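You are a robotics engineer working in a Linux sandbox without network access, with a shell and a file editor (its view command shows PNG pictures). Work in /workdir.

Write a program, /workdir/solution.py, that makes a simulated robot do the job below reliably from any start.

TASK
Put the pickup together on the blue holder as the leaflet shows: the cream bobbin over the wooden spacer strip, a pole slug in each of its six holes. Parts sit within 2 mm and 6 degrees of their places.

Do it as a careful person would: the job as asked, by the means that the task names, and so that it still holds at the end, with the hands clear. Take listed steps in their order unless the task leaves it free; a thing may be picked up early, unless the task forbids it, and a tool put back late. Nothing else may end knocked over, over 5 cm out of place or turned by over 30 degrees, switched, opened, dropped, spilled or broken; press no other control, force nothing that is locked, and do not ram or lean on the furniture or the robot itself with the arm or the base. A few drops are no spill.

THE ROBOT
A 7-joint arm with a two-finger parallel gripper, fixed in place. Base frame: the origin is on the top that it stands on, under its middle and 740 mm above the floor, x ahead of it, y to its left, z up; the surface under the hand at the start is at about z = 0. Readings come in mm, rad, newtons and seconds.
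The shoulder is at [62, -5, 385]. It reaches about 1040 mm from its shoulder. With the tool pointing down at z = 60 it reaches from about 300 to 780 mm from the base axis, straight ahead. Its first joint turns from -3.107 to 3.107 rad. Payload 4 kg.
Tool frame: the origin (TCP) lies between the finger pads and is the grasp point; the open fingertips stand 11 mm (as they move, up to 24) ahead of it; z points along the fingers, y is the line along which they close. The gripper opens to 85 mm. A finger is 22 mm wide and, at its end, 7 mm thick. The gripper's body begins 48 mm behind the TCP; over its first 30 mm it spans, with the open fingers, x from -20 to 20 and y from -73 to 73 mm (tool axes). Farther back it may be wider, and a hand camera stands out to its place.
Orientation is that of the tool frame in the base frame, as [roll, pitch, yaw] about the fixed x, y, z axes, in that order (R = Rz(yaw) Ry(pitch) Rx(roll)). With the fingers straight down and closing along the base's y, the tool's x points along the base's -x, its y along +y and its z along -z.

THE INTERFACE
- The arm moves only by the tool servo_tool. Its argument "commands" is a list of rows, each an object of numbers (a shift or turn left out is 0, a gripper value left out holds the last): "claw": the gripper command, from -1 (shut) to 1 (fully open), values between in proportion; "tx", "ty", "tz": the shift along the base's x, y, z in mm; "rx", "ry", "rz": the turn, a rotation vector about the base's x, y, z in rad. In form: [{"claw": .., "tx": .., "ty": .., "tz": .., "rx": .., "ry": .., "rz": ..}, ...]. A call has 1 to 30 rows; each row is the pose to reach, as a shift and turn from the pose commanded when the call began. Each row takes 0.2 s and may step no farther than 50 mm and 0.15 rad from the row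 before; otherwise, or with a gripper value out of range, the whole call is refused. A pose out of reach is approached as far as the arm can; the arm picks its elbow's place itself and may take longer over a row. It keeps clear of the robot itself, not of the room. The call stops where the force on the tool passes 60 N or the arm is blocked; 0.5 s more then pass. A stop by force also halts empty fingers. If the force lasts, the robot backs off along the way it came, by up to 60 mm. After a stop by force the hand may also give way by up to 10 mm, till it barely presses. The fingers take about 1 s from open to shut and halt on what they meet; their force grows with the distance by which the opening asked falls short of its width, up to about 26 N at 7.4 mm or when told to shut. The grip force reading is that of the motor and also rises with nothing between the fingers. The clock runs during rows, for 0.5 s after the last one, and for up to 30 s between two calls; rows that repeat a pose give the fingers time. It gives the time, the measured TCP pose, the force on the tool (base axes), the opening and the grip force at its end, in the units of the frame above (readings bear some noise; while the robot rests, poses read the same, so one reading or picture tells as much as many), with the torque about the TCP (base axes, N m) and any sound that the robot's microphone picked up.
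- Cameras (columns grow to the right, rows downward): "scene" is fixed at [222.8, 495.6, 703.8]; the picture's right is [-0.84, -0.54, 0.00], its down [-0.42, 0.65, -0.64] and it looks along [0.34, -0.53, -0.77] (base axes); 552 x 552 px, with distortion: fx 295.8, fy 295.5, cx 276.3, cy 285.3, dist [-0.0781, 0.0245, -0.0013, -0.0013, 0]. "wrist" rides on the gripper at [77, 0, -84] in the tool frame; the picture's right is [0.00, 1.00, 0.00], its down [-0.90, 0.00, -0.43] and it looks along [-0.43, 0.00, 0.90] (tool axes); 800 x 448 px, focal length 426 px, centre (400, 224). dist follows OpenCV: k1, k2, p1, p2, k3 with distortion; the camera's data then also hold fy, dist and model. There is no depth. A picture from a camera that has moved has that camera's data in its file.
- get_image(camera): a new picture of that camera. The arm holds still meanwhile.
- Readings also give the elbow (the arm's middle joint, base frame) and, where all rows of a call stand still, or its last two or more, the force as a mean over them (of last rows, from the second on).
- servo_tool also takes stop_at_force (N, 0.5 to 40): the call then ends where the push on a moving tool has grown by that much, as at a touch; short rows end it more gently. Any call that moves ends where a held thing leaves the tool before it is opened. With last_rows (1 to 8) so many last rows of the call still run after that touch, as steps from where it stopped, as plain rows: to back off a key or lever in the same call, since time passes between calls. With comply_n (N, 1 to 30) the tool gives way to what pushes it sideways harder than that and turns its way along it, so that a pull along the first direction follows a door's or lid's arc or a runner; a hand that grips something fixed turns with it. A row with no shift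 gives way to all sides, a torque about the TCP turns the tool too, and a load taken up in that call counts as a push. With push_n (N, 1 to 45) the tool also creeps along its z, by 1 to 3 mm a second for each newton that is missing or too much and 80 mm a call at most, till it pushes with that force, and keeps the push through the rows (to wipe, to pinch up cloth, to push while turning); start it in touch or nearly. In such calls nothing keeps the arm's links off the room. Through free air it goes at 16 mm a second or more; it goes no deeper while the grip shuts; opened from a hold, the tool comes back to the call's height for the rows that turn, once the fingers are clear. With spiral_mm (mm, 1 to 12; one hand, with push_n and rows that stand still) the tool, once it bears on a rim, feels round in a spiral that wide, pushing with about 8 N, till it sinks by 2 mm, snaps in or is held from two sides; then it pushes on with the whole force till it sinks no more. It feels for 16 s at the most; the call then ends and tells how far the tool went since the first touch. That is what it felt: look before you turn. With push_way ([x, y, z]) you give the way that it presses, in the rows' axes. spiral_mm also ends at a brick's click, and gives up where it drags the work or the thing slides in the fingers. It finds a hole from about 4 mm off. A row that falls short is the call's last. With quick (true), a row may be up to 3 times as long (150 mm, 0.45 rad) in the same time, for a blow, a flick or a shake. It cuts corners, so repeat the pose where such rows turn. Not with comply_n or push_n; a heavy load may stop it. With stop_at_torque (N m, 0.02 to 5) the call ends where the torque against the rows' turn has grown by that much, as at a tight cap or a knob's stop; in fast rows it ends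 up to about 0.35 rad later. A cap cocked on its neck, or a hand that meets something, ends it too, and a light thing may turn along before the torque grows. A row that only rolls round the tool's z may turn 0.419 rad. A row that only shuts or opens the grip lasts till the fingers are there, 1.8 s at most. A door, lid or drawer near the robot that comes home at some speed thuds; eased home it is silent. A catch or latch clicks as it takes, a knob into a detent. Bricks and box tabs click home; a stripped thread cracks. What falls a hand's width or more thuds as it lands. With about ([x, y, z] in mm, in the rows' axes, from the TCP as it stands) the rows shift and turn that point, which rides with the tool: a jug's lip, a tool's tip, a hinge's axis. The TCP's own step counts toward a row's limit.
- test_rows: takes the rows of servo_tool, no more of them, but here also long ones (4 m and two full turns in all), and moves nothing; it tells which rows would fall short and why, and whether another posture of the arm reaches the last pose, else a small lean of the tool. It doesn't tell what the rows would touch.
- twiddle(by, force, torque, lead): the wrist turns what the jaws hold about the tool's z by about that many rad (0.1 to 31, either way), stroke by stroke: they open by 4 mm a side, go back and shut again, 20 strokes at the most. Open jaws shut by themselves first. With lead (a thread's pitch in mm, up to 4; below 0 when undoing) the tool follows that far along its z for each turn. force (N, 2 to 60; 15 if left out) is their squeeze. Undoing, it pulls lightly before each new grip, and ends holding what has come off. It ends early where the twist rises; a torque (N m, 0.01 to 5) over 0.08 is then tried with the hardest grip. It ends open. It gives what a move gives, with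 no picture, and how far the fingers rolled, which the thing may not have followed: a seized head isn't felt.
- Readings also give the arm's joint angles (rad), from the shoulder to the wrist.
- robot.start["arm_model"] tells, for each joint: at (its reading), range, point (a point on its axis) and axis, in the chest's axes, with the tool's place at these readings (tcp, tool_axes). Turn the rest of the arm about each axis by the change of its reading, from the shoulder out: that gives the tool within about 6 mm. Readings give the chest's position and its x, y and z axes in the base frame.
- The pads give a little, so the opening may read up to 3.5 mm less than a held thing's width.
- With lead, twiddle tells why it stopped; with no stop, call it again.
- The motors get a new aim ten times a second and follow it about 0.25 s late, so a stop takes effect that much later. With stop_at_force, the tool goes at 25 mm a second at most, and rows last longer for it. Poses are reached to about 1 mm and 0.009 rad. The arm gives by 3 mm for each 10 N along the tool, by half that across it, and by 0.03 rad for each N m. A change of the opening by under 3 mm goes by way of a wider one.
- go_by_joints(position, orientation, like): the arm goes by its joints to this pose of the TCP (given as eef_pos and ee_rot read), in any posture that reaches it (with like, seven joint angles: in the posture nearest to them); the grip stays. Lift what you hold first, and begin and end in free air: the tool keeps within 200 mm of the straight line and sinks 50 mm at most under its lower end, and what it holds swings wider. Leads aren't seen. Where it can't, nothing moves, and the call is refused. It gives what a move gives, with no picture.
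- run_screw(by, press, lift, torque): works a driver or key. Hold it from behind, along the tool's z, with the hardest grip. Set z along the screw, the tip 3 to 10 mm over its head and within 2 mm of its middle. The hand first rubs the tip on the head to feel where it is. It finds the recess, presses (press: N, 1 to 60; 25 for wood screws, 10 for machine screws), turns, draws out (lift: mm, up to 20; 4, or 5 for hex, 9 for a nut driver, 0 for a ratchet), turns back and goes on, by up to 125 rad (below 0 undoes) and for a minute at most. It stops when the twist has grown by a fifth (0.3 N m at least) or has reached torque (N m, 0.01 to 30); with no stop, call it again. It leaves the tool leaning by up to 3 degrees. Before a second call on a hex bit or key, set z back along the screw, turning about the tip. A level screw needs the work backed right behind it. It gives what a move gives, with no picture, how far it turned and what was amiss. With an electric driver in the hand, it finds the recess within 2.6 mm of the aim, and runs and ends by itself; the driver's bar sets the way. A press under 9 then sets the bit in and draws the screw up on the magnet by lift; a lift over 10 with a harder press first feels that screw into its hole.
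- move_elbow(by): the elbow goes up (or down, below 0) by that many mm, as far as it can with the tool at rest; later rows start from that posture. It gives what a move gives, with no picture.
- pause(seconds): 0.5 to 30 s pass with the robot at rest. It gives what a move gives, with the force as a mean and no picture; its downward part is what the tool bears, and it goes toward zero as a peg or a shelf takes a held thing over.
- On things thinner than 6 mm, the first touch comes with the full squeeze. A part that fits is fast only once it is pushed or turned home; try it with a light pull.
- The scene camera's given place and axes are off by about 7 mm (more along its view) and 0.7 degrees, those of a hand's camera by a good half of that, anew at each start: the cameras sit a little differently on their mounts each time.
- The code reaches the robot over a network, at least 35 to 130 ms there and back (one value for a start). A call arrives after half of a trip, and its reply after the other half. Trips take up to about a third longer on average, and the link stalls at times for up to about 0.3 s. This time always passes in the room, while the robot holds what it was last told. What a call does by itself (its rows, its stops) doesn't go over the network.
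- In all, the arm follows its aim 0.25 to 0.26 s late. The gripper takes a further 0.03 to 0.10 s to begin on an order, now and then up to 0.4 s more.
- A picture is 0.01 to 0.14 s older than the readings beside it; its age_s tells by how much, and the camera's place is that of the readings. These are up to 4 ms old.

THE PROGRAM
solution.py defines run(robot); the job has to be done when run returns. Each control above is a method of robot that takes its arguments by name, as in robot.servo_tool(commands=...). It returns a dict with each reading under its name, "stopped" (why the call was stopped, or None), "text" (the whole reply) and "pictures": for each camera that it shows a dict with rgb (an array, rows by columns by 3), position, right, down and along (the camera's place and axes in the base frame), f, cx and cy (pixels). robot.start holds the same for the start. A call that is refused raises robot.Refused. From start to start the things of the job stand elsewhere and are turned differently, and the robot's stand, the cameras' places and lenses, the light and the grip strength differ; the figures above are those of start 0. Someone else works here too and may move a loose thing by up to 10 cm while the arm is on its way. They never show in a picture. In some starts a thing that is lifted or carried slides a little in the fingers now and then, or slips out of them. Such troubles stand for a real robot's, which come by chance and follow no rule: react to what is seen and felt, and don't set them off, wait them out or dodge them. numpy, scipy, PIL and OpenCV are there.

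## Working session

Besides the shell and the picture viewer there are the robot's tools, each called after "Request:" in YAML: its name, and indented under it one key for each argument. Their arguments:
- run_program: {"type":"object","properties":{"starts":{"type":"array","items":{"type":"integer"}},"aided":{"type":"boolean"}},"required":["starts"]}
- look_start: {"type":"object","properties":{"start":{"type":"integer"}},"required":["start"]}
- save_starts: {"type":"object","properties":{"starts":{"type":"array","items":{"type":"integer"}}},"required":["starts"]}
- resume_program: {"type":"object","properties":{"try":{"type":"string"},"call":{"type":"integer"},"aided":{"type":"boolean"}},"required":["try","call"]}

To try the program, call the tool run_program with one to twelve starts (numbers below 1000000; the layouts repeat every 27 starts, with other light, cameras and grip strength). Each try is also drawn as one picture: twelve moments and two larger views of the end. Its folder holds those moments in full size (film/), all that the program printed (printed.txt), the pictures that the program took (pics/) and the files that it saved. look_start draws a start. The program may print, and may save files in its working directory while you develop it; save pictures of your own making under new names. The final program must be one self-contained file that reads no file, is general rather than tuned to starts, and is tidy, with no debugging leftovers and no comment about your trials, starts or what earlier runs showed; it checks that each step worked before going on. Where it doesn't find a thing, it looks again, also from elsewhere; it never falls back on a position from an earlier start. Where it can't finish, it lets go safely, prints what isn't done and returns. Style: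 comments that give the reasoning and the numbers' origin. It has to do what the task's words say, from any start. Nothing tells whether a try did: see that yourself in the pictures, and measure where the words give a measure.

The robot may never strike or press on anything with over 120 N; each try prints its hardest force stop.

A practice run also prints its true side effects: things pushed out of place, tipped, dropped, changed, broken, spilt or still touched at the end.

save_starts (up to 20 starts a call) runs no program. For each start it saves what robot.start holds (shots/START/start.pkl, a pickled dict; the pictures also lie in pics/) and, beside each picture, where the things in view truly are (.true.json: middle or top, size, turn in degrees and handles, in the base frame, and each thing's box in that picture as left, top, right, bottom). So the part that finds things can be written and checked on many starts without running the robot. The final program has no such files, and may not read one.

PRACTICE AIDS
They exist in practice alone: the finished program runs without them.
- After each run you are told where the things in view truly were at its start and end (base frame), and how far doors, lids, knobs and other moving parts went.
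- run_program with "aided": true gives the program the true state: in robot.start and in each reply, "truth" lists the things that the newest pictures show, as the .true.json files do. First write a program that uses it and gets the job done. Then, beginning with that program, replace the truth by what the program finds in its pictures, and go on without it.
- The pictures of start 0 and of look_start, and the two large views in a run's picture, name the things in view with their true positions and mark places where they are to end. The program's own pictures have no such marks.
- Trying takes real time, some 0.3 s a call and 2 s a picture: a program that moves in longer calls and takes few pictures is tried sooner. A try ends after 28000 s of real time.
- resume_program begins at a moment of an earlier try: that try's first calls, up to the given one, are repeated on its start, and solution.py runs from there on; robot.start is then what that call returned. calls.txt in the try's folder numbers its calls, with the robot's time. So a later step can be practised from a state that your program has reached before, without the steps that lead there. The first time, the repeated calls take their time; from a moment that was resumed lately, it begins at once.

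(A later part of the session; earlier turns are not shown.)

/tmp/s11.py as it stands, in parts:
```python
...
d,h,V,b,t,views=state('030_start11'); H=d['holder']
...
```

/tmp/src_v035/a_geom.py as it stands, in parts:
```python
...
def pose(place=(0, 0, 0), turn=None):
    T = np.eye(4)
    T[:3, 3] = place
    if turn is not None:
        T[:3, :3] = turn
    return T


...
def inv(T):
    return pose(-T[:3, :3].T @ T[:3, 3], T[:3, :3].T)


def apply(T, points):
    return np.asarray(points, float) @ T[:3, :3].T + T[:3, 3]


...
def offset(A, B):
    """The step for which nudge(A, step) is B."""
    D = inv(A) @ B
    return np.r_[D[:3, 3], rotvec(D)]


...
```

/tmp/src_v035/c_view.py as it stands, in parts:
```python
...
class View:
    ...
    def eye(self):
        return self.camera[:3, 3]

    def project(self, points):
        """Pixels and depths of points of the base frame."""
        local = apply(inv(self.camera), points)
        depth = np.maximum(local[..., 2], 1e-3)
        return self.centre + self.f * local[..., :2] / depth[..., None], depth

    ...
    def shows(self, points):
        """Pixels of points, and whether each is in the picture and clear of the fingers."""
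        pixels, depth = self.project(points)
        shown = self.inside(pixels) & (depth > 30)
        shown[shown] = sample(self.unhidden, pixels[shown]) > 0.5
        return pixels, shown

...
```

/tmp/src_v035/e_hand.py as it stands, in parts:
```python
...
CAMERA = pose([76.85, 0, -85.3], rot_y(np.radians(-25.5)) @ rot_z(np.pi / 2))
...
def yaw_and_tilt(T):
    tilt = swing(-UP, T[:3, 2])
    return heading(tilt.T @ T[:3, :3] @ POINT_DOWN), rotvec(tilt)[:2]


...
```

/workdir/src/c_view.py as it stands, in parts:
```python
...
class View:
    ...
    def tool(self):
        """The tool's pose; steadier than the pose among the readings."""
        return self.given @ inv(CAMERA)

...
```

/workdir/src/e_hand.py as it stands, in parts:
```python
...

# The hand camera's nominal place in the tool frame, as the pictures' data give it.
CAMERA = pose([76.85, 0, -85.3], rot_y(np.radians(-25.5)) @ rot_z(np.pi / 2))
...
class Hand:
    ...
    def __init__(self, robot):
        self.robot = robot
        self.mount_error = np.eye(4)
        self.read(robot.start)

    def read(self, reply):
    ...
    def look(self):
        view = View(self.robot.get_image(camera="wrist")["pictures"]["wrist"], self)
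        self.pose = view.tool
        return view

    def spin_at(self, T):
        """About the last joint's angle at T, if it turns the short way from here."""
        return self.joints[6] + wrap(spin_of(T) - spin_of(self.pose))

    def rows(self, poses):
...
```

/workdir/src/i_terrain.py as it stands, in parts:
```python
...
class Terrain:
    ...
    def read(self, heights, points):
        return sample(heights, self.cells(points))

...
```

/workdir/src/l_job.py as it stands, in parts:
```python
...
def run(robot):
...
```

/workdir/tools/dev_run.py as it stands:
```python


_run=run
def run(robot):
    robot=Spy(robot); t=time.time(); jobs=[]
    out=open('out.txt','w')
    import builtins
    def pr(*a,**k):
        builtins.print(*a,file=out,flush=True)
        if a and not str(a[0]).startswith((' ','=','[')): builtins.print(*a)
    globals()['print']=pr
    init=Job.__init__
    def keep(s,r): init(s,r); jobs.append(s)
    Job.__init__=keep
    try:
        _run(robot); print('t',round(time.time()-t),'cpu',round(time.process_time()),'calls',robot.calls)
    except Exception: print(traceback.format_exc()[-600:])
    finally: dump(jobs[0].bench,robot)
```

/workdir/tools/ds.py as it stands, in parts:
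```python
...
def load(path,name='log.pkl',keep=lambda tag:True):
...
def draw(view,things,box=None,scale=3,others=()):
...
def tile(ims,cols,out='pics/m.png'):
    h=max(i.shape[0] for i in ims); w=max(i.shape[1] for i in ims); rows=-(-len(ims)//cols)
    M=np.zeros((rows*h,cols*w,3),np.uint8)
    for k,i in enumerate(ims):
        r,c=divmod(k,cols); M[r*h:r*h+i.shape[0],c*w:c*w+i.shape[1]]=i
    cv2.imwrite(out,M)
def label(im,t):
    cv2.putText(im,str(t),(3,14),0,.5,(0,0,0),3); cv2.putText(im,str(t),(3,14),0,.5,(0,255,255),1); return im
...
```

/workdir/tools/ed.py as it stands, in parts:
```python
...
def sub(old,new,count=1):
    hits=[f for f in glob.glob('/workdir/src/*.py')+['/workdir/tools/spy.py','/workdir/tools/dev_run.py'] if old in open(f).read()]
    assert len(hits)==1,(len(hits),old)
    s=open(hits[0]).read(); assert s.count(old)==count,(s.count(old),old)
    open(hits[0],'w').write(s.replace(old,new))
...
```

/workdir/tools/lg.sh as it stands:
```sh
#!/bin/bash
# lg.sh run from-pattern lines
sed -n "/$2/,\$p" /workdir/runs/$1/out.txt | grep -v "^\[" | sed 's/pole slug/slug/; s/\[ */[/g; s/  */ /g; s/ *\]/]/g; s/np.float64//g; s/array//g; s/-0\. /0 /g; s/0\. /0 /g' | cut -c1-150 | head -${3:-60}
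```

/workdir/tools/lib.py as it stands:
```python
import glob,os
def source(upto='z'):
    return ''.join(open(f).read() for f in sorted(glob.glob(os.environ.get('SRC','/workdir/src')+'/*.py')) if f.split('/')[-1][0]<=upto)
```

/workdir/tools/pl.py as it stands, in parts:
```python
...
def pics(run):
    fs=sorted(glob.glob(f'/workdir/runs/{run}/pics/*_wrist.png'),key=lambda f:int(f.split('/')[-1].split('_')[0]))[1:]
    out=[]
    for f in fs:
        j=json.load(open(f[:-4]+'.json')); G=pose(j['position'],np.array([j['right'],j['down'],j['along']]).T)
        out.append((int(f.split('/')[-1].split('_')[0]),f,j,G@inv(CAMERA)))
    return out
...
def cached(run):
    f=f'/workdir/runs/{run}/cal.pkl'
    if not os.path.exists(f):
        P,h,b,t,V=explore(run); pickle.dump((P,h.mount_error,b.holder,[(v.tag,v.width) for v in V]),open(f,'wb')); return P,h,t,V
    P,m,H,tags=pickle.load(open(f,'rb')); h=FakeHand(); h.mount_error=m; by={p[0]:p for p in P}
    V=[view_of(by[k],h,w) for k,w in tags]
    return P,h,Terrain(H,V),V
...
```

```bash
cd /workdir; ls runs | sed 's/_start.*//' | sort | uniq -c | tail -12; cat tools/pl.py; tools/lg.sh 042_start242 "" 80
```

```text
      9 025
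      1 026
      9 027
      9 029
      9 030
      8 031
      9 032
      9 033
      9 034
      9 035
      9 036
      9 042
# loader for unaided runs: pictures from pics/, calibration redone
exec(open('/workdir/tools/ds.py').read())
import json
HOLD=[((611.9,-52.8),135),((470,395.1),180),((520,395),180),((470.2,88.6),135)]
class FakeBench: pass
def pics(run):
    fs=sorted(glob.glob(f'/workdir/runs/{run}/pics/*_wrist.png'),key=lambda f:int(f.split('/')[-1].split('_')[0]))[1:]
    out=[]
    for f in fs:
        j=json.load(open(f[:-4]+'.json')); G=pose(j['position'],np.array([j['right'],j['down'],j['along']]).T)
        out.append((int(f.split('/')[-1].split('_')[0]),f,j,G@inv(CAMERA)))
    return out
def view_of(p,h,width=85):
    h.width=width; v=View(dict(p[2],rgb=cv2.imread(p[1])[...,::-1]),h); v.tag=p[0]; h.width=85; return v
def explore(run):
    P=pics(run); h=FakeHand(); tip=np.array([apply(p[3],[0,0,24.2]) for p in P])
    k=np.flatnonzero(abs(tip[:,2]-24.7)<2)[0]; xy,yaw=min(HOLD,key=lambda o:np.linalg.norm(tip[k,:2]-o[0]))
    b=FakeBench(); b.hand=h; b.holder=pose([*tip[k,:2],BOARD_TOP],rot_z(np.radians(yaw)))
    V=[view_of(p,h) for p in P[k-6:k]]; calibrate_on_holder(b,V,(24,20,16,12,8,6,4,3,2,2))
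    V+=[view_of(p,h,0) for p in P[k:k+2]]; b.holder[2,3]=P[k][3][2,3]-24.2-16
    calibrate_on_holder(b,V,(6,4,3,2,2,1.5,1.5))
    V+=[view_of(p,h) for p in P[k+2:k+20]]; calibrate_on_holder(b,V,(3,2,1.5,1.5))
    return P,h,b,Terrain(b.holder,V),V
TR=pickle.load(open('/workdir/tools/truth.pkl','rb'))
def truth_of(run): return TR[int(run.split('start')[1])%27]
def cached(run):
    f=f'/workdir/runs/{run}/cal.pkl'
    if not os.path.exists(f):
        P,h,b,t,V=explore(run); pickle.dump((P,h.mount_error,b.holder,[(v.tag,v.width) for v in V]),open(f,'wb')); return P,h,t,V
    P,m,H,tags=pickle.load(open(f,'rb')); h=FakeHand(); h.mount_error=m; by={p[0]:p for p in P}
    V=[view_of(by[k],h,w) for k,w in tags]
    return P,h,Terrain(H,V),V
def close_of(P,h,c,after=70):
    """first three successive near pictures aimed at c"""
    def aimed(p):
        e=np.array(p[2]['position']); d=c-e; n=np.linalg.norm(d)
        return 150<n<260 and d@p[2]['along']/n>0.85 and apply(p[3],[0,0,11])[2]>50
    for i in range(len(P)-2):
        if P[i][0]>after and all(aimed(p) for p in P[i:i+3]) and P[i+2][0]-P[i][0]<9 and all(abs(np.linalg.norm(c-np.array(p[2]['position']))-175)<4 or k!=1 for k,p in enumerate(P[i:i+3])):
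            return [view_of(p,h) for p in P[i:i+3]]
ALLRUNS=[os.path.basename(d) for d in sorted(glob.glob('/workdir/runs/03*')) if os.path.isdir(d+'/pics')]
def seat_views(P,h,H):
    tip=np.array([apply(p[3],[0,0,24.2]) for p in P])
    c=[i for i in range(25,len(P)-1) if abs(tip[i,2]-38.8)<2.5 and np.linalg.norm(tip[i,:2]-H[:2,3])<14 and tip[i-1,2]>60 and tip[i+1,2]>45 and np.linalg.norm(tip[i-1]-tip[i])>35]
    return [view_of(p,h) for p in P[c[-1]-3:c[-1]]] if c else Nonesed: -e expression #1, char 0: no previous regular expression
```

```bash
cd /workdir && cat tools/ds.py tools/see.py tools/evalp.py tools/evsum.py; tools/lg.sh 042_start242 "== cream" 60; head -3 runs/042_start242/out.txt | cut -c1-400
```

```text
import sys,pickle,time,glob,os
sys.path.insert(0,'/workdir/tools')
from lib import source
exec(source())
np.set_printoptions(precision=2,suppress=True,linewidth=200)
class FakeHand:
    def __init__(s): s.mount_error=np.eye(4); s.width=85; s.spin=0; s.pose=pose([450,200,200],POINT_DOWN)
def load(path,name='log.pkl',keep=lambda tag:True):
    d=pickle.load(open(path+'/'+name,'rb')); h=FakeHand(); V=[]; h.mount_error=d['mount']
    for l in d['log']:
        if not keep(l['tag']): continue
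        h.width=l['width']; G=l['given']
        pic=dict(rgb=cv2.imdecode(l['jpg'],1),right=G[:3,0],down=G[:3,1],along=G[:3,2],position=G[:3,3],f=l['f'],cx=l['centre'][0]+.5,cy=l['centre'][1]+.5)
        v=View(pic,h); v.tag=l.get('tag'); v.truth=l.get('truth'); V.append(v)
    h.width=85
    return d,h,V
def draw(view,things,box=None,scale=3,others=()):
    im=cv2.resize(view.rgb[...,::-1],None,fx=scale,fy=scale,interpolation=cv2.INTER_CUBIC)
    for k,(shape,T) in enumerate(things):
        _,_,px,_,_=edges_in_view(view,shape,T,others)
        for p in px: cv2.circle(im,tuple(np.round(((p+.5)*scale-.5)*16).astype(int).tolist()),16,[(0,0,255),(0,255,0),(255,0,255),(255,255,0)][k%4],-1,cv2.LINE_AA,4)
    if box is not None:
        c,(w,h)=box; x,y=int((c[0]-w/2)*scale),int((c[1]-h/2)*scale); im=cv2.copyMakeBorder(im,900*scale,900*scale,900*scale,900*scale,cv2.BORDER_CONSTANT)
        x=int(np.clip(x,-900*scale,1200*scale)); y=int(np.clip(y,-900*scale,900*scale))
        im=im[y+900*scale:y+900*scale+h*scale,x+900*scale:x+900*scale+w*scale].copy()
    return im
def tile(ims,cols,out='pics/m.png'):
    h=max(i.shape[0] for i in ims); w=max(i.shape[1] for i in ims); rows=-(-len(ims)//cols)
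    M=np.zeros((rows*h,cols*w,3),np.uint8)
    for k,i in enumerate(ims):
        r,c=divmod(k,cols); M[r*h:r*h+i.shape[0],c*w:c*w+i.shape[1]]=i
    cv2.imwrite(out,M)
def label(im,t):
    cv2.putText(im,str(t),(3,14),0,.5,(0,0,0),3); cv2.putText(im,str(t),(3,14),0,.5,(0,255,255),1); return im
SH={'pickup baseplate':(baseplate_shape(),22),'spacer strip':(spacer_shape(),4),'bar magnet':(magnet_shape(),4),'black bobbin':(bobbin_shape(True),12),'cream bobbin':(bobbin_shape(False),12),'pole slug':(slug_shape(),14)}
def first_truth(d):
    out=[]
    for t in d['truth']:
        if t['name'] in SH and not any(o['name']==t['name'] and (t['name']!='pole slug' or np.linalg.norm(np.subtract(o['centre'],t['centre']))<4 or sum(q['name']=='pole slug' for q in out)>=6) for o in out): out.append(t)
    return out
# see.py run tag tag ... [w h scale]: crops round the fingertips (closed) or the holder/whole (open)
exec(open('/workdir/tools/ds.py').read())
def near(V,tag): return min(V,key=lambda v:abs(v.tag-tag))
def show(run,tags,box=(260,200),scale=1,at=None,cols=4,things=lambda v:[]):
    d,h,V=load('runs/'+run); ims=[]
    for t in tags:
        v=near(V,t); p=apply(v.tool,[0,0,30]) if at is None else (apply(d['holder'],[0,0,35]) if isinstance(at,str) else np.array(at,float))
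        ims.append(label(draw(v,things(v),(v.project(p)[0],box),scale),f'{run[-2:]} {v.tag}'))
    return ims
# evalp.py runs... : long parts on logged surveys; prints true score/error, best false score, close refit
exec(open('/workdir/tools/state.py').read())
import re
cv2.setNumThreads(1)
K=[('pickup baseplate',BASEPLATE,11),('black bobbin',BLACK,6.5),('cream bobbin',WHITE,6),('spacer strip',SPACER,2),('bar magnet',MAGNET,2)]
def err(p,tr,z):
    e=np.linalg.norm(apply(p.pose,[0,0,z])-tr['centre']); a=np.degrees(lean(p.pose))
    return e,min(abs(a-tr['tilt']),abs(180-a-tr['tilt']))
def truth(W,name,last=False):
    L=[x for v in W for x in v.truth if x['name']==name]
    return L[-1 if last else 0] if L else None
for run in sys.argv[1:]:
    txt=open(f'runs/{run}/out.txt').read()
    marks=[(m[0],int(m[1])) for m in re.findall(r'== (.*?) call (\d+)',txt)]
    d,h,V,b,t,views=state(run,lambda tag:any(n<tag<n+14 for k,n in marks if 'slug' not in k))
    parts=[]; t0=time.time(); found={}
    for name,kind,z in K:
        p=find_part(t,kind,views,parts); found[name]=p
        if p: parts.append(p)
    for name,kind,z in K:
        p=found[name]; tr=truth(views,name); line=f'{run} {kind.name:13s} tilt {tr["tilt"] if tr else -1:3d} '
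        if p is None or tr is None: print(line,'NONE' if p is None else 'notruth',flush=True); continue
        e,a=err(p,tr,z); line+=f'{"ok " if e<6 else "BAD"} {p.score:.2f} e {e:.1f} a {a:.0f}'
        if e<6:
            f=find_part(t,kind,views,parts); line+=f' | false {f.score if f else 0:.2f}'
            if f: line+=str(apply(inv(t.holder),f.middle).round().astype(int).tolist()).replace(' ','')
            c=[n for k,n in marks if k==kind.name][0]; W=[v for v in V if v.tag>c][:3]; tr2=truth(W,name)
            if tr2 and np.linalg.norm(np.subtract(tr2['centre'],tr['centre']))<2 and all(np.linalg.norm(v.eye-p.middle)<240 for v in W):
                q=refit_part(t,p,W,t.around(p.pose,[o for o in parts if o is not p and o.kind is BLACK and kind is MAGNET or o is not p and o.kind is WHITE]))
                e,a=err(q,tr2,z); line+=f' | close {q.score:.2f} e {e:.1f} a {a:.0f}'
        print(line,flush=True)
    print(run,'time',round(time.time()-t0),flush=True)
import sys,re,collections,numpy as np
for f in sys.argv[1:]:
    S=collections.defaultdict(lambda:collections.defaultdict(list)); print('##',f)
    for l in open(f):
        m=re.match(r'(\S+) (.{13}) tilt +(-?\d+) (.*)',l)
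        if not m:
            if 'time' not in l: print(l.rstrip())
            continue
        run=m[1][1:3]+'s'+m[1][9:]; k=m[2].strip(); r=m[4]
        if not r.startswith('ok'): print('  ',l.rstrip()); continue
        S[k]['far'].append((float(r.split()[1]),run))
        x=re.search(r'false (\d\.\d+)(\S*)',r); S[k]['false'].append((float(x[1]),run+x[2]))
        x=re.search(r'close (\S+) e (\S+) a (\S+)',r)
        if x: S[k]['close'].append((float(x[1]),run)); S[k]['err'].append((float(x[2]),run)); S[k]['ang'].append((float(x[3]),run))
    for k,s in S.items():
        print(k,len(s['far']))
        for n,v in s.items():
            v=sorted(v,reverse=n in('false','err','ang')); print('   ',n,'med',np.median([x for x,_ in v]).round(2),' '.join(f'{x}({r})' for x,r in v[:4]))
== cream bobbin call 274 t 396
 search 18 []
 search 28 []
cream bobbin: it wasn't found
== cream bobbin call 379 t 527
 base 0.42 [-0.12 -1.03 0.] [0 0 0.]
 refit cream bobbin 0.00>0.13 moved [1.6 -0.4 -14.6] lean 0.0 T:[-139.3 211.5 -20.9] tilt 0
 search 18 []
 search 28 []
cream bobbin: it wasn't found
== cream bobbin call 482 t 655
 base 0.53 [0.02 0.97 0.] [0 0 -0.]
 refit cream bobbin 0.00>0.09 moved [0.1 -6.7 -5.6] lean 63.5 T:[-141.8 211.2 -26.6] tilt 0
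 search 18 []
 search 28 []
cream bobbin: it wasn't found
Stopped: the cream bobbin couldn't be put in.
Not in place: cream bobbin, slug, pole slug, pole slug, pole slug, pole slug, pole slug.
t 1949 cpu 155 calls 587
[('black bobbin', 0.62), ('spacer strip', 0.59), ('magnet', 0.77), ('pole slug', 0.46), ('pole slug', 0.4), ('pole slug', 0.33), ('pole slug', 0.31), ('pole slug', 0.3), ('pole slug', 0.28)]
== baseplate call 65 t 85
  LOW ELBOW 67 servo_tool [ 329. -319.  323.]
```

```bash
cd /workdir && ls runs/042_start242 runs/042_start242/pics | head -20; ls runs/042_start242/pics/*.png | wc -l; grep -n "^\[(" runs/042_*/out.txt | cut -c1-330
```

```text
runs/042_start242:
calls.txt
film
film.png
log.pkl
out.txt
pics
printed.txt
solution.py

runs/042_start242/pics:
000_scene.json
000_scene.png
000_wrist.json
000_wrist.png
002_wrist.json
002_wrist.png
005_wrist.json
005_wrist.png
007_wrist.json
248
runs/042_start1011/out.txt:1:[('baseplate', 0.62), ('black bobbin', 0.7), ('cream bobbin', 0.77), ('spacer strip', 0.76), ('magnet', 0.84), ('pole slug', 0.66), ('pole slug', 0.65), ('pole slug', 0.64), ('pole slug', 0.6), ('pole slug', 0.59), ('pole slug', 0.56)]
runs/042_start1014/out.txt:1:[('baseplate', 0.64), ('black bobbin', 0.73), ('cream bobbin', 0.65), ('spacer strip', 0.7), ('magnet', 0.61), ('pole slug', 0.66), ('pole slug', 0.56), ('pole slug', 0.56), ('pole slug', 0.52), ('pole slug', 0.47), ('pole slug', 0.38)]
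runs/042_start204/out.txt:1:[('baseplate', 0.56), ('black bobbin', 0.63), ('cream bobbin', 0.68), ('spacer strip', 0.61), ('magnet', 0.57), ('pole slug', 0.53), ('pole slug', 0.44), ('pole slug', 0.39), ('pole slug', 0.35), ('pole slug', 0.33), ('pole slug', 0.29)]
runs/042_start233/out.txt:1:[('baseplate', 0.63), ('black bobbin', 0.69), ('cream bobbin', 0.42), ('spacer strip', 0.71), ('magnet', 0.74), ('pole slug', 0.61), ('pole slug', 0.57), ('pole slug', 0.47), ('pole slug', 0.45), ('pole slug', 0.36), ('pole slug', 0.35)]
runs/042_start242/out.txt:1:[('black bobbin', 0.62), ('spacer strip', 0.59), ('magnet', 0.77), ('pole slug', 0.46), ('pole slug', 0.4), ('pole slug', 0.33), ('pole slug', 0.31), ('pole slug', 0.3), ('pole slug', 0.28)]
runs/042_start255/out.txt:1:[('baseplate', 0.6), ('black bobbin', 0.63), ('cream bobbin', 0.67), ('spacer strip', 0.64), ('magnet', 0.71), ('pole slug', 0.58), ('pole slug', 0.57), ('pole slug', 0.52), ('pole slug', 0.51), ('pole slug', 0.5), ('pole slug', 0.5)]
runs/042_start280/out.txt:1:[('baseplate', 0.7), ('black bobbin', 0.73), ('cream bobbin', 0.78), ('spacer strip', 0.81), ('magnet', 0.77), ('pole slug', 0.79), ('pole slug', 0.64), ('pole slug', 0.63), ('pole slug', 0.63), ('pole slug', 0.58), ('pole slug', 0.55)]
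runs/042_start289/out.txt:1:[('baseplate', 0.67), ('black bobbin', 0.71), ('cream bobbin', 0.36), ('spacer strip', 0.6), ('magnet', 0.73), ('pole slug', 0.51), ('pole slug', 0.5), ('pole slug', 0.48), ('pole slug', 0.48), ('pole slug', 0.43), ('pole slug', 0.31)]
runs/042_start296/out.txt:1:[('baseplate', 0.62), ('black bobbin', 0.65), ('cream bobbin', 0.77), ('spacer strip', 0.76), ('magnet', 0.79), ('pole slug', 0.54), ('pole slug', 0.53), ('pole slug', 0.5), ('pole slug', 0.45), ('pole slug', 0.45), ('pole slug', 0.35)]
```

```bash
cd /workdir && cat tools/state.py; cat > /tmp/v1.py <<'E'
exec(open('/workdir/tools/pl.py').read())
import sys
def crops(run,c,n=6,box=(200,150),scale=1.5):
    P,h,t,V=cached(run); c=np.array(c,float)
    vs=sorted([v for v in V if v.shows(c[None])[1][0]],key=lambda v:np.linalg.norm(v.eye-c))[:n]
    print(run,'wood',t.wood,'cut',t.cut_off)
    ims=[]
    for v in vs:
        px=v.project(c)[0]; im=draw(v,[],(px,box),1); ims.append(label(im,f'{run[-3:]} {v.tag}'))
    return ims,t,vs
if __name__=='__main__':
    a,t,vs=crops('042_start242',(465,153,10)); b,_,_=crops('042_start242',(743,-120,20)); c,_,_=crops('042_start233',(395,38,11)); d,_,_=crops('042_start289',(493,211,9))
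    tile(a+b+c+d,6)
E
timeout 500 python3 /tmp/v1.py
```

```text
# state.py: rebuild a Job-like state offline from a log
exec(open('/workdir/tools/ds.py').read())
import resource
def state(run,keep=lambda tag:True):
    d,h,V=load('runs/'+run,keep=lambda tag:tag<75 or keep(tag)); d['log']=None; H=d['holder']
    b=Bench.__new__(Bench); b.hand=h; b.holder=H; b.tall=[(STAND,np.eye(4)),(BACK,H),(ANY_EASEL,H)]
    first=int([l for l in open('runs/'+run+'/out.txt') if l.startswith('==')][0].split('call')[1].split()[0])
    views=[v for v in V if v.tag<=first]
    t=Terrain(H,views); b.tall[-1]=t.easel() or b.tall[-1]
    return d,h,V,b,t,views
def built(H):
    P=H@pose([0,0,HOLDER_TOP]); parts=[Part(BASEPLATE,P,1),Part(SPACER,P@pose([0,PIN_Y,PLATE_TOP]),1),Part(BLACK,P@pose([0,-PIN_Y,PLATE_TOP+4]),1),Part(WHITE,P@pose([0,PIN_Y,PLATE_TOP+4]),1)]
    for p in parts: p.seated=True
    return parts
042_start242 wood [ 0.13  0.27 -0.22] cut [0.02 0.03 0.  ]
042_start242 wood [ 0.13  0.27 -0.22] cut [0.02 0.03 0.  ]
042_start233 wood [ 0.1   0.31 -0.27] cut [0.05 0.05 0.  ]
042_start289 wood [ 0.26  0.47 -0.5 ] cut [0.01 0.01 0.  ]
```

View /workdir/pics/m.png

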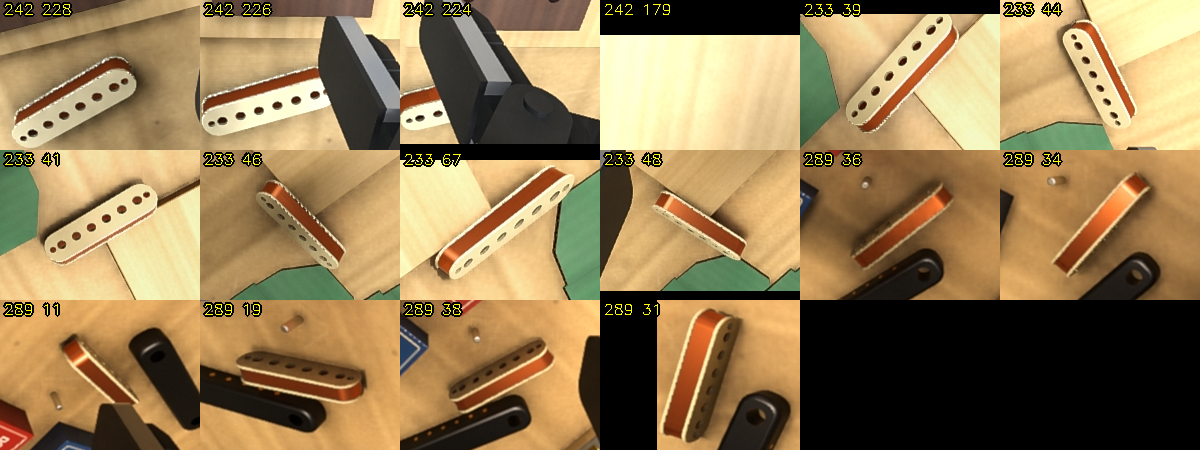

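```bash
cd /workdir && rm runs/042_start242/cal.pkl; python3 - <<'E'
import pickle,glob,numpy as np
np.set_printoptions(precision=2,suppress=True)
for r in sorted(glob.glob('runs/042_*')+glob.glob('runs/03[1-4]_*')):
    try: d=pickle.load(open(r+'/log.pkl','rb'))
    except Exception as e: continue
    H=d['holder']; print(r[5:],H[:3,3],round(np.degrees(np.arctan2(H[1,0],H[0,0])),1),d['mount'][:3,3])
E
sed -n 1,34p runs/042_start242/calls.txt | cut -c1-220
```

```text
031_start17 [611.98 -52.68   8.7 ] 135.1 [ 0.07 -4.14  2.41]
031_start18 [611.59 -53.1    8.75] 135.1 [ 3.04 -2.66 10.41]
031_start20 [469.58 395.08   8.78] -179.9 [ 3.23  0.14 -0.53]
031_start23 [611.52 -52.61   8.34] 135.1 [ 5.37 -3.28 -2.09]
031_start24 [519.75 395.27   8.59] -179.9 [ 2.73  3.34 -2.06]
031_start25 [470.14 395.49   8.8 ] 180.0 [ 3.47 -1.01 -1.45]
031_start26 [612.31 -52.91   8.65] 135.1 [-0.6   3.56 -3.21]
031_start38 [470.2  394.99   8.77] -180.0 [ 0.44 -3.22 -6.45]
032_start108 [611.82 -52.78   8.62] 135.0 [ 0.72 -2.33 -1.84]
032_start109 [469.91 395.01   8.68] -180.0 [1.86 0.26 4.94]
032_start110 [470.29 395.19   8.74] -179.9 [ 0.56 -0.91  1.14]
032_start111 [520.19 394.73   8.64] -180.0 [-0.62  1.87 -0.78]
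032_start112 [470.21  88.59   8.73] 135.1 [ 2.44 -3.05 -8.66]
032_start113 [469.95 394.64   8.83] -180.0 [ 0.3  -0.82 10.7 ]
032_start114 [469.89 394.88   8.6 ] -180.0 [ 6.3  -1.7  -7.31]
032_start115 [470.   395.28   8.82] -180.0 [ 1.05  1.31 -3.38]
032_start116 [469.81 394.86   8.41] -180.0 [-2.47 -2.18 -0.38]
033_start117 [612.29 -53.17   8.44] 135.0 [-1.49  0.89 -3.5 ]
033_start118 [519.98 394.66   8.28] 180.0 [1.63 6.06 7.33]
033_start119 [470.1  395.07   8.54] -179.9 [0.49 1.42 8.57]
033_start120 [470.08 394.84   8.72] -179.9 [ 2.34 -0.82 -2.73]
033_start121 [470.01 395.25   8.5 ] -179.9 [ 1.12 -0.14 -2.37]
033_start122 [611.97 -53.53   8.61] 135.0 [4.57 1.96 7.47]
033_start123 [469.86 394.85   8.51] -179.9 [-0.27 -1.78  3.46]
033_start124 [520.49 395.48   8.44] 180.0 [-3.65  2.33  9.97]
033_start125 [611.83 -52.7    8.69] 135.0 [-1.19 -0.1   1.79]
034_start126 [611.38 -52.19   8.75] 134.9 [ 1.31  2.6  -4.6 ]
034_start127 [469.78 395.24   8.6 ] -180.0 [ 3.86 -3.5   8.07]
034_start128 [470.07 395.4    8.75] -179.8 [2.27 0.09 3.69]
034_start129 [611.27 -52.84   8.67] 135.1 [-0.04  1.42  9.  ]
034_start130 [470.43 395.13   7.82] -179.9 [-2.08 -2.42 -9.52]
034_start131 [611.28 -52.78   8.67] 135.0 [-6.94 -6.91 -9.  ]
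034_start132 [519.79 395.18   8.8 ] -180.0 [ 2.74 -1.62 -0.51]
034_start133 [469.88 395.24   8.56] 180.0 [ 2.18 -2.   -7.01]
034_start134 [611.59 -52.91   8.38] 135.1 [0.73 0.01 5.91]
042_start1011 [470.28 395.42   8.76] -180.0 [ 4.08 -2.59 -7.47]
042_start1014 [470.03 394.49   8.52] -179.9 [-4.2   1.34 -7.45]
042_start204 [469.93 395.22   8.62] -180.0 [-0.7  -3.13  5.07]
042_start233 [611.82 -52.59   8.69] 135.0 [ 1.53 -2.63 -6.39]
042_start242 [611.72 -52.86   5.48] 135.1 [  0.63  -0.41 -11.29]
042_start255 [470.14 394.46   8.71] 180.0 [ 1.57 -2.    4.32]
042_start280 [520.28 395.07   8.62] -180.0 [ 1.28 -3.85 -1.1 ]
042_start289 [470.01 395.06   8.47] 180.0 [-0.05  1.68  1.48]
042_start296 [611.92 -52.49   8.53] 135.1 [-0.15 -0.26 -1.1 ]
1 3.4 s servo_tool
2 3.5 s get_image
3 5.8 s servo_tool
4 5.9 s get_image
5 8.7 s servo_tool
6 8.8 s get_image
7 11.8 s servo_tool
8 11.9 s get_image
9 14.2 s servo_tool
10 14.2 s get_image
11 16.9 s servo_tool
12 17.0 s get_image
13 19.7 s servo_tool
14 19.7 s get_image
15 21.7 s servo_tool
16 23.1 s servo_tool
17 25.9 s servo_tool
18 26.0 s get_image
19 26.8 s servo_tool
20 26.9 s get_image
21 28.7 s servo_tool
22 31.8 s servo_tool
23 34.8 s servo_tool
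24 34.9 s get_image
25 38.3 s servo_tool
26 38.4 s get_image
27 39.6 s servo_tool
28 41.6 s servo_tool
29 44.7 s go_by_joints
30 46.7 s servo_tool
31 46.8 s get_image
32 48.0 s servo_tool
33 48.1 s get_image
34 49.5 s servo_tool
```

```bash
cd /workdir && cat > /tmp/v2.py <<'E'
exec(open('/workdir/tools/pl.py').read())
ims=[]
for run in ('042_start242','034_start130','042_start296','042_start233'):
    P=pics(run)
    for p in P[5:9]:
        tip=apply(p[3],[0,0,24.2])
        if tip[2]<70:
            print(run,p[0],tip,'tilt',np.degrees(yaw_and_tilt(p[3])[1]),p[2].get('age_s'))
            im=cv2.imread(p[1])[200:,250:550]; ims.append(label(im.copy(),f'{run[-3:]} {p[0]} z {tip[2]:.1f}'))
tile(ims,4)
E
timeout 500 python3 /tmp/v2.py; cat runs/042_start242/pics/018_wrist.json | head -c 900; sed -n 13,22p runs/034_start130/calls.txt;  sed -n 13,22p runs/042_start296/calls.txt
```

```text
042_start242 22 [613.12 -54.3   21.46] tilt [ 0.05 -0.23] 0.079
042_start242 24 [612.99 -54.84  62.46] tilt [ 0.04 -0.32] 0.082
034_start130 22 [471.67 396.16  23.8 ] tilt [-0.15  0.01] 0.044
034_start130 24 [470.03 396.43  64.11] tilt [-0.06 -0.12] 0.048
042_start296 22 [611.82 -51.91  24.51] tilt [ 0.11 -0.12] 0.044
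042_start296 24 [611.02 -52.12  64.6 ] tilt [ 0.12 -0.2 ] 0.03
042_start233 22 [611.93 -52.18  24.67] tilt [-0.06  0.21] 0.055
042_start233 24 [611.12 -50.66  64.44] tilt [-0.05  0.1 ] 0.033
13 18.8 s servo_tool
14 18.8 s get_image
15 20.9 s servo_tool
16 22.1 s servo_tool
17 24.6 s servo_tool
18 24.7 s get_image
19 25.5 s servo_tool
20 25.6 s get_image
21 27.4 s servo_tool
22 31.4 s servo_tool
13 20.2 s servo_tool
14 20.3 s get_image
15 22.4 s servo_tool
16 23.6 s servo_tool
17 26.1 s servo_tool
18 26.2 s get_image
19 27.1 s servo_tool
20 27.2 s get_image
21 29.4 s servo_tool
22 32.6 s servo_toolcat: runs/042_start242/pics/018_wrist.json: No such file or directory
```

View /workdir/pics/m.png

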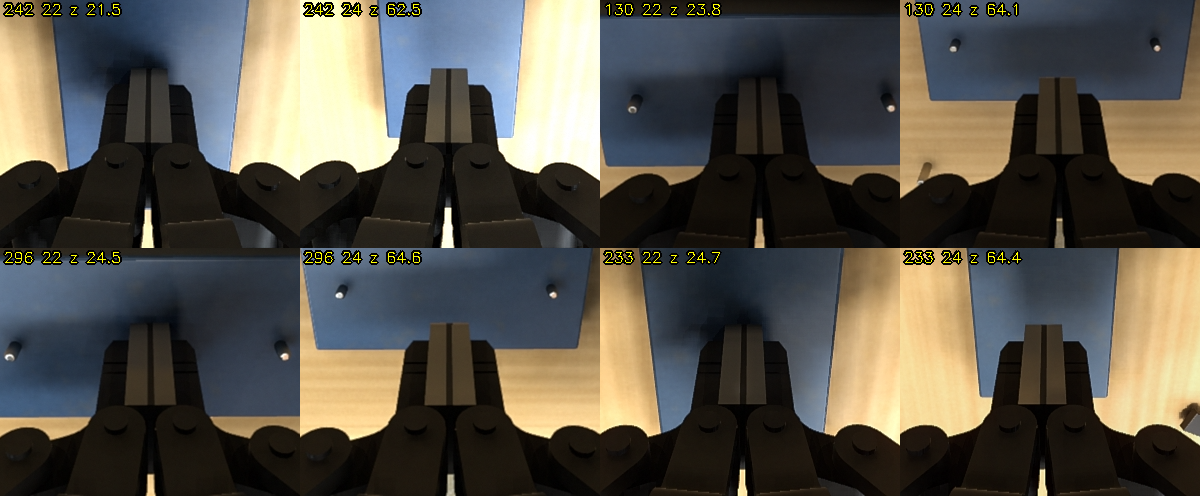

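```bash
cd /workdir && cat > /tmp/v3.py <<'E'
exec(open('/workdir/tools/ds.py').read())
R=[]
for d in sorted(glob.glob('shots/*'),key=lambda s:int(s.split('/')[1])):
    s=pickle.load(open(d+'/start.pkl','rb')); p=s['pictures']['wrist']
    T=pose(s['eef_pos'],Rotation.from_euler('xyz',s['ee_rot']).as_matrix())
    G=pose(p['position'],np.array([p['right'],p['down'],p['along']]).T)
    o=offset(T,G@inv(CAMERA))
    am=s['arm_model']
    R.append((int(d[6:]),*o[:3],*np.degrees(o[3:]),p['f'],*s['chest position'],*(np.array(am['tcp'])+s['chest position']-T[:3,3])))
R=np.array(R); print(R[:,1:].mean(0)); print(R[:,1:].std(0)); print(R[np.isin(R[:,0],[242,233,296,204,0])])
print(R[np.argsort(-abs(R[:,3]))[:5]])
print(np.sort(R[:,10]).round(1))
E
timeout 500 python3 /tmp/v3.py; grep -n "put\|felt\|shut\|sighted" runs/042_start242/out.txt | head -30 | cut -c1-170
```

```text
[ -0.04  -0.02   0.13   0.     0.    -0.01 426.4    0.    -0.   384.81  -0.02  -0.06   0.04]
[0.36 0.21 0.62 0.06 0.06 0.07 0.   0.1  0.11 0.1  0.15 0.16 0.16]
[[  0.     0.17   0.09   0.22  -0.01   0.01  -0.12 426.4   -0.     0.1  384.8   -0.1   -0.    -0.1 ]
 [204.     0.11  -0.05  -0.13  -0.07  -0.02  -0.04 426.4   -0.1    0.1  384.8   -0.1    0.     0.2 ]
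 [233.    -0.16   0.16  -0.13  -0.06  -0.01  -0.1  426.4   -0.     0.   384.8    0.    -0.3    0.  ]
 [242.    -1.54  -0.06   2.92   0.01   0.01  -0.05 426.4    0.1    0.1  384.7    0.1   -0.2    0.  ]
 [296.     0.11  -0.06  -0.04  -0.1   -0.1   -0.04 426.4    0.    -0.1  384.9    0.    -0.4    0.1 ]]
[[237.    -1.86  -0.36   3.89   0.04   0.06   0.08 426.4   -0.1   -0.2  384.7   -0.1   -0.2   -0.1 ]
 [262.    -2.08   0.04   3.48   0.05  -0.09  -0.02 426.4    0.1   -0.1  384.9    0.1   -0.1    0.1 ]
 [288.    -1.34   0.01   3.32   0.06   0.05  -0.07 426.4    0.1   -0.1  384.9    0.1   -0.1    0.2 ]
 [242.    -1.54  -0.06   2.92   0.01   0.01  -0.05 426.4    0.1    0.1  384.7    0.1   -0.2    0.  ]
 [ 23.     0.13   0.26   0.46  -0.09   0.05  -0.1  426.4    0.     0.1  384.7    0.     0.    -0.1 ]]
[384.5 384.6 384.6 384.6 384.6 384.6 384.7 384.7 384.7 384.7 384.7 384.7 384.7 384.7 384.7 384.7 384.7 384.7 384.7 384.7 384.7 384.7 384.7 384.7 384.7 384.7 384.7 384.7 384.7 384.7 384.7 384.7 384.7
 384.7 384.7 384.7 384.7 384.7 384.7 384.8 384.8 384.8 384.8 384.8 384.8 384.8 384.8 384.8 384.8 384.8 384.8 384.8 384.8 384.8 384.8 384.8 384.8 384.8 384.8 384.8 384.8 384.8 384.8 384.8 384.8 384.8
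 384.8 384.8 384.8 384.8 384.8 384.8 384.8 384.8 384.8 384.8 384.8 384.8 384.8 384.8 384.8 384.8 384.8 384.8 384.9 384.9 384.9 384.9 384.9 384.9 384.9 384.9 384.9 384.9 384.9 384.9 384.9 384.9 384.9
 384.9 384.9 384.9 384.9 384.9 384.9 384.9 384.9 384.9 384.9 384.9 384.9 384.9 384.9 384.9 384.9 384.9 384.9 385.  385.  385.  385.  385.  385.  385.  385.  385.  385. ]
10:  sighted 0.65 [-0.05  0.08  0.  ] tool off [ -1.17  -0.91 -23.58]
11:  sighted 0.64 [0.03 0.07 0.  ] tool off [-0.67  0.26  3.33]
12:  shut 37.7 [-0.9, -1.3, 1.0]
18:  put (0, 0) [ 0.25 -0.49  2.55] True lift 0.0 [0.1, 0.6, 0.2]
26:  sighted 0.82 [0.08 0.02 0.  ] tool off [-2.98 -0.66 -9.51]
27:  sighted 0.69 [0.13 0.22 0.  ] tool off [0.17 0.01 3.41]
28:  shut 5.9 [-0.7, -0.2, -0.7]
34:  put (0, 0) [ 0.2  -0.24  4.93] True lift 2.6 [0.2, 0.5, 0.3]
42:  sighted 0.77 [0.34 0.31 0.05] tool off [-0.16 -0.09 -6.25]
43:  sighted 0.72 [-0.09 -0.16 -0.01] tool off [-0.23 -0.6   1.2 ]
44:  shut 12.0 [-0.7, 0.0, 0.6]
50:  put (0, 0) [0.01 0.64 3.84] True lift 4.1 [0.3, 0.6, 0.9]
56:  felt -1.26 over ground 3.4
60:  sighted 0.49 [ 0.94 -0.03  0.  ] tool off [ -1.87  -1.24 -14.17]
61:  sighted 0.51 [0.08 0.06 0.  ] tool off [-0.44 -0.14  4.12]
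62:  shut 18.3 [-0.8, -0.2, 0.5]
68:  put (0, 0) [ 0.75 -0.22  1.24] True lift 0.0 [0.0, -0.3, 0.3]
89:Stopped: the cream bobbin couldn't be put in.
```

```bash
cd /workdir && cat tools/ed.py tools/lib.py && python3 - <<'E'
import sys; sys.path.insert(0,'tools')
from ed import *
sub('e_hand','''# The hand camera's nominal place in the tool frame, as the pictures' data give it.''','''# The hand camera's usual place in the tool frame, as the pictures' data give it.''')
sub('e_hand','''        self.robot = robot
        self.mount_error = np.eye(4)
''','''        self.robot = robot
        self.mount, self.mount_error = CAMERA, np.eye(4)
        self.mount_readings = []
''')
sub('e_hand','''["pictures"]["wrist"], self)
        self.pose = view.tool
''','''["pictures"]["wrist"], self)
        # The camera's given place on the tool can be 4 mm from the usual one; its axes are the
        # same. Each reading of the tool's place tells it to 0.2 mm.
        axes = view.given[:3, :3] @ CAMERA[:3, :3].T
        self.mount_readings.append((view.given[:3, 3] - self.reply["eef_pos"]) @ axes)
        self.mount = pose(np.median(self.mount_readings, 0), CAMERA[:3, :3])
        self.pose = view.tool
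''')
sub('c_view','return self.given @ inv(CAMERA)','return self.given @ inv(self.hand.mount)')
E
grep -n "CAMERA" src/*.py tools/*.py | grep -v "^tools/\(geo\|det\|dataset\|steer\|slug_run\|t_run\|survey\|phys\)"
```

```text
import glob
def sub(old,new,count=1):
    hits=[f for f in glob.glob('/workdir/src/*.py')+['/workdir/tools/spy.py','/workdir/tools/dev_run.py'] if old in open(f).read()]
    assert len(hits)==1,(len(hits),old)
    s=open(hits[0]).read(); assert s.count(old)==count,(s.count(old),old)
    open(hits[0],'w').write(s.replace(old,new))
def between(a,b,new):
    hits=[f for f in glob.glob('/workdir/src/*.py') if a in open(f).read()]
    assert len(hits)==1,(len(hits),a)
    s=open(hits[0]).read(); assert s.count(a)==1,a
    i=s.index(a); j=s.index(b,i) if b else len(s)
    open(hits[0],'w').write(s[:i]+new+s[j:])
import glob,os
def source(upto='z'):
    return ''.join(open(f).read() for f in sorted(glob.glob(os.environ.get('SRC','/workdir/src')+'/*.py')) if f.split('/')[-1][0]<=upto)
src/c_view.py:38:        return self.given @ inv(CAMERA)
src/e_hand.py:8:CAMERA = pose([76.85, 0, -85.3], rot_y(np.radians(-25.5)) @ rot_z(np.pi / 2))
src/g_bench.py:111:        sights = np.einsum("aij,bj->abi", axes, rays @ CAMERA[:3, :3].T)
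src/g_bench.py:122:            T = pose(point - sights[a, b] * (far + farther[c]) - axes[a] @ CAMERA[:3, 3], axes[a])
tools/hidden.py:4:from solution import CAMERA,inv,pose
tools/hidden.py:18:    T=[pose(cam(f)[0],cam(f)[1].T)@inv(CAMERA) for f in fs]
tools/pl.py:11:        out.append((int(f.split('/')[-1].split('_')[0]),f,j,G@inv(CAMERA)))Traceback (most recent call last):
  File "<stdin>", line 3, in <module>
  File "/workdir/tools/ed.py", line 4, in sub
    assert len(hits)==1,(len(hits),old)
           ^^^^^^^^^^^^
AssertionError: (0, 'e_hand')
```

```bash
cd /workdir && tools/lg.sh 042_start289 "== cream" 75
```

```text
== cream bobbin call 224 t 293
 refit cream bobbin 0.36>0.40 moved [0.1 0.7 -0.2] lean 90.0 T:[-0.1 -0.2 -0.3] tilt 90
 plan cost 4.79 goal 0.0 w 70.9 open 79.9 tip [0 -2.1 9.4] lift 3.0 lean 35
 sighted 0.68 [0.23 0.01 0.16] tool off [10.96 2.59 -14.28]
 sighted 0.64 [0.14 0.06 0.1] tool off [-0.34 -0.28 0.62]
 shut 71.9 [-0.1, 0.6, 0.3]
 grip 71.9 for 70.9
 elbow 137 of 271 [-0.3 1.5 -1. 1.8 -0.2 0 -1.2]
 in hand 0.48 [-0.01 0.52 -0.45] [-0.7 0 0.1] | 0.38 [-0.09 0.5 -0.33] [-0.7 0.5 0.3] T:[1.6 -0.2 0.7] tilt 0
 base 0.44 [0.28 -1.79 0.02] [0 0 -0.2]
 in hand 0.55 [-0.02 0.31 -0.13] [-0.5 0 0.] | 0.41 [-0.03 0.53 1.07] [-0.5 0.1 0.2] T:[1.8 0.6 -0.3] tilt 0
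 base 0.37 [0.14 -1.1 -0.] [0 0 -0.]
 put (0, 0) [-0.09 0.11 13.12] True lift 3.0 [-0.2, -0.1, 0.5]
 in hand 0.44 [0.08 0.66 -0.02] [-0.1 0 -0.1] | 0.43 [0.08 0.64 -0.09] [-0.7 0.1 -0.1] T:[0.8 0.6 -1.4] tilt 1
 base 0.39 [0.83 -2.41 0.] [0 0 -0.2]
 put (0, 0) [-0.26 -0.01 12.43] True lift 3.0 [0.6, -0.1, 1.2]
 in hand 0.50 [0.08 0.57 -0.02] [-0.1 0 -0.] | 0.49 [0.1 0.54 -0.1] [-0.6 0 -0.1] T:[1.3 0.5 -1.6] tilt 1
 base 0.42 [-0.19 -0.62 0.] [0 0 0.3]
 put (0.7, 0) [0.44 0.34 12.85] True lift 3.0 [0.2, 0.0, 0.8]
 in hand 0.52 [0.18 0.47 -0.02] [0 0 0.] | 0.51 [0.18 0.43 -0.08] [-0.5 0 -0.] T:[1.7 -0.6 -2.7] tilt 1
 base 0.44 [0.24 -0.33 0.] [0 0 0.4]
 put (-0.7, 0) [0.47 0.16 11.96] True lift 3.0 [0.0, -0.9, 1.1]
 in hand 0.52 [0.17 0.4 -0.03] [-0.1 0 0.] | 0.51 [0.18 0.36 -0.11] [-0.6 0 0.] T:[1.7 -0.9 -2.1] tilt 1
 base 0.44 [-0.03 -0.08 0.] [0 0 0.1]
 put (0, 0.7) [0.18 0 12.38] True lift 3.0 [0.6, 0.2, 0.6]
 in hand 0.53 [0.08 0.27 -0.01] [-0.1 0 0.1] | 0.52 [0.09 0.24 -0.08] [-0.6 0 0.1] T:[2.4 -0.9 -2.4] tilt 1
 base 0.43 [0.65 -1.26 -0.] [0 0 -0.]
 put (0, -0.7) [0.16 0.3 12.3] True lift 3.0 [0.4, -0.4, 1.3]
 in hand 0.54 [0.1 0.28 -0.02] [0 0 0.] | 0.54 [0.14 0.29 -0.11] [-0.7 0 0.1] T:[2.5 -0.8 -2.9] tilt 1
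 base 0.41 [-0.95 0.41 -0.] [0 0 -0.1]
 put (1.4, 0) [0.13 -0.17 13.39] True lift 3.0 [0.5, -0.5, 0.5]
 in hand 0.29 [-0.08 -0.13 3.43] [-0.5 0 0.1] | 0.42 [-0.08 -0.13 3.43] [-0.5 0 0.1] T:[-1.9 -0.8 -5.1] tilt 1
 base 0.44 [0.47 0.94 0.] [0 0 -0.1]
 put (-1.4, 0) [0.05 0.3 6.09] True lift 3.0 [0.1, 0.2, 0.0]
== cream bobbin call 324 t 373
 base 0.28 [-1.33 -0.52 0.] [0 0 -0.2]
 refit cream bobbin 0.40>0.06 moved [-1.4 -1.1 12.9] lean 180.0 T:[-0.1 -4.8 13.4] tilt 0
 search 6 [(([470., 386., 44.]), (0.59))]
 base 0.28 [-0.22 1.08 0.] [0 0 -0.1]
 refit cream bobbin 0.59>0.55 moved [-0.3 0.5 0.3] lean 0.0 T:[-0.2 0 0.6] tilt 0
 miss [0 5.23 -0.1] [0 0 0.2]
 plan cost 1.14 goal 0.0 w 70.9 open 79.9 tip [0 0 6.5] lift 0.0 lean 0
 sighted 0.57 [-0.3 -0.17 0.] tool off [-0.52 0.12 -9.25]
 sighted 0.58 [0.12 -0.08 0.] tool off [0.35 -0.23 0.14]
 shut 71.5 [-0.6, 0.7, 1.1]
 grip 71.5 for 70.9
 in hand 0.69 [0.01 -0.33 -0.28] [0 0 0.1] | 0.72 [0.01 -0.11 -0.8] [-0.4 -0.1 0.1] T:[-0.4 0.4 0.3] tilt 0
 base 0.13 [0.15 0.13 0.] [0 0 0.8]
cream bobbin: the baseplate isn't seen where it was
== cream bobbin call 367 t 423
 base 0.27 [0.03 1.08 -0.] [0 0 -0.1]
 refit cream bobbin 0.55>0.72 moved [0.1 0 -0.5] lean 0.0 T:[0.4 0 0.6] tilt 0
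 miss [-0.52 5.21 -0.06] [0 0 0.3]
 plan cost 1.51 goal 0.0 w 70.9 open 79.9 tip [0 8. 2.] lift 0.0 lean 0
 sighted 0.63 [-0.25 0.14 0.] tool off [0.04 0.82 -13.09]
 sighted 0.54 [-0.04 0.02 0.] tool off [-0.31 -0.07 0.03]
 shut 71.7 [0.0, -0.6, 1.1]
 grip 71.7 for 70.9
 in hand 0.68 [0.01 -0.25 -0.14] [0 0 -0.] | 0.69 [0.01 -0.2 -0.51] [-0.7 -0.1 -0.1] T:[-0.4 0.3 -0.2] tilt 0
 base 0.16 [0.06 1.38 0.] [0 0 -0.1]
cream bobbin: the baseplate isn't seen where it was
== cream bobbin call 390 t 449
 base 0.21 [-0.02 0.07 0.] [0 0 0.1]
 refit cream bobbin 0.72>0.11 moved [1.4 5.9 -14.1] lean 57.7 T:[-0.1 -45.7 -20.8] tilt 0
 search 6 [(([469., 339., 15.]), (0.71))]
 refit cream bobbin 0.71>0.70 moved [-0.1 0.4 -0.2] lean 0.0 T:[0.5 -0.4 0.5] tilt 0
 plan cost 1.11 goal 0.0 w 70.9 open 79.9 tip [0 0 4.] lift 0.0 lean 0
 sighted 0.61 [-0.42 -0.33 0.] tool off [1.13 -0.32 -11.7]
 sighted 0.55 [0.01 0.24 0.] tool off [0.17 -1.11 0.75]
 shut 71.6 [0.7, 0.4, 0.1]
 grip 71.6 for 70.9
 in hand 0.70 [-0.02 -0.38 -0.13] [0 0 -0.] | 0.70 [-0.03 -0.13 -0.55] [0 0 0.] T:[0.3 0.4 -0.3] tilt 0
 base 0.28 [0.08 1.29 0.] [0 0 -0.3]
 in hand 0.68 [-0.01 0.05 -0.1] [0 0 0.] | 0.70 [-0.01 0.1 -0.22] [-0.2 0 0.] T:[-0.4 0.2 -0.3] tilt 0
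 base 0.27 [0.05 -0.34 0.] [0 0 -0.1]
```

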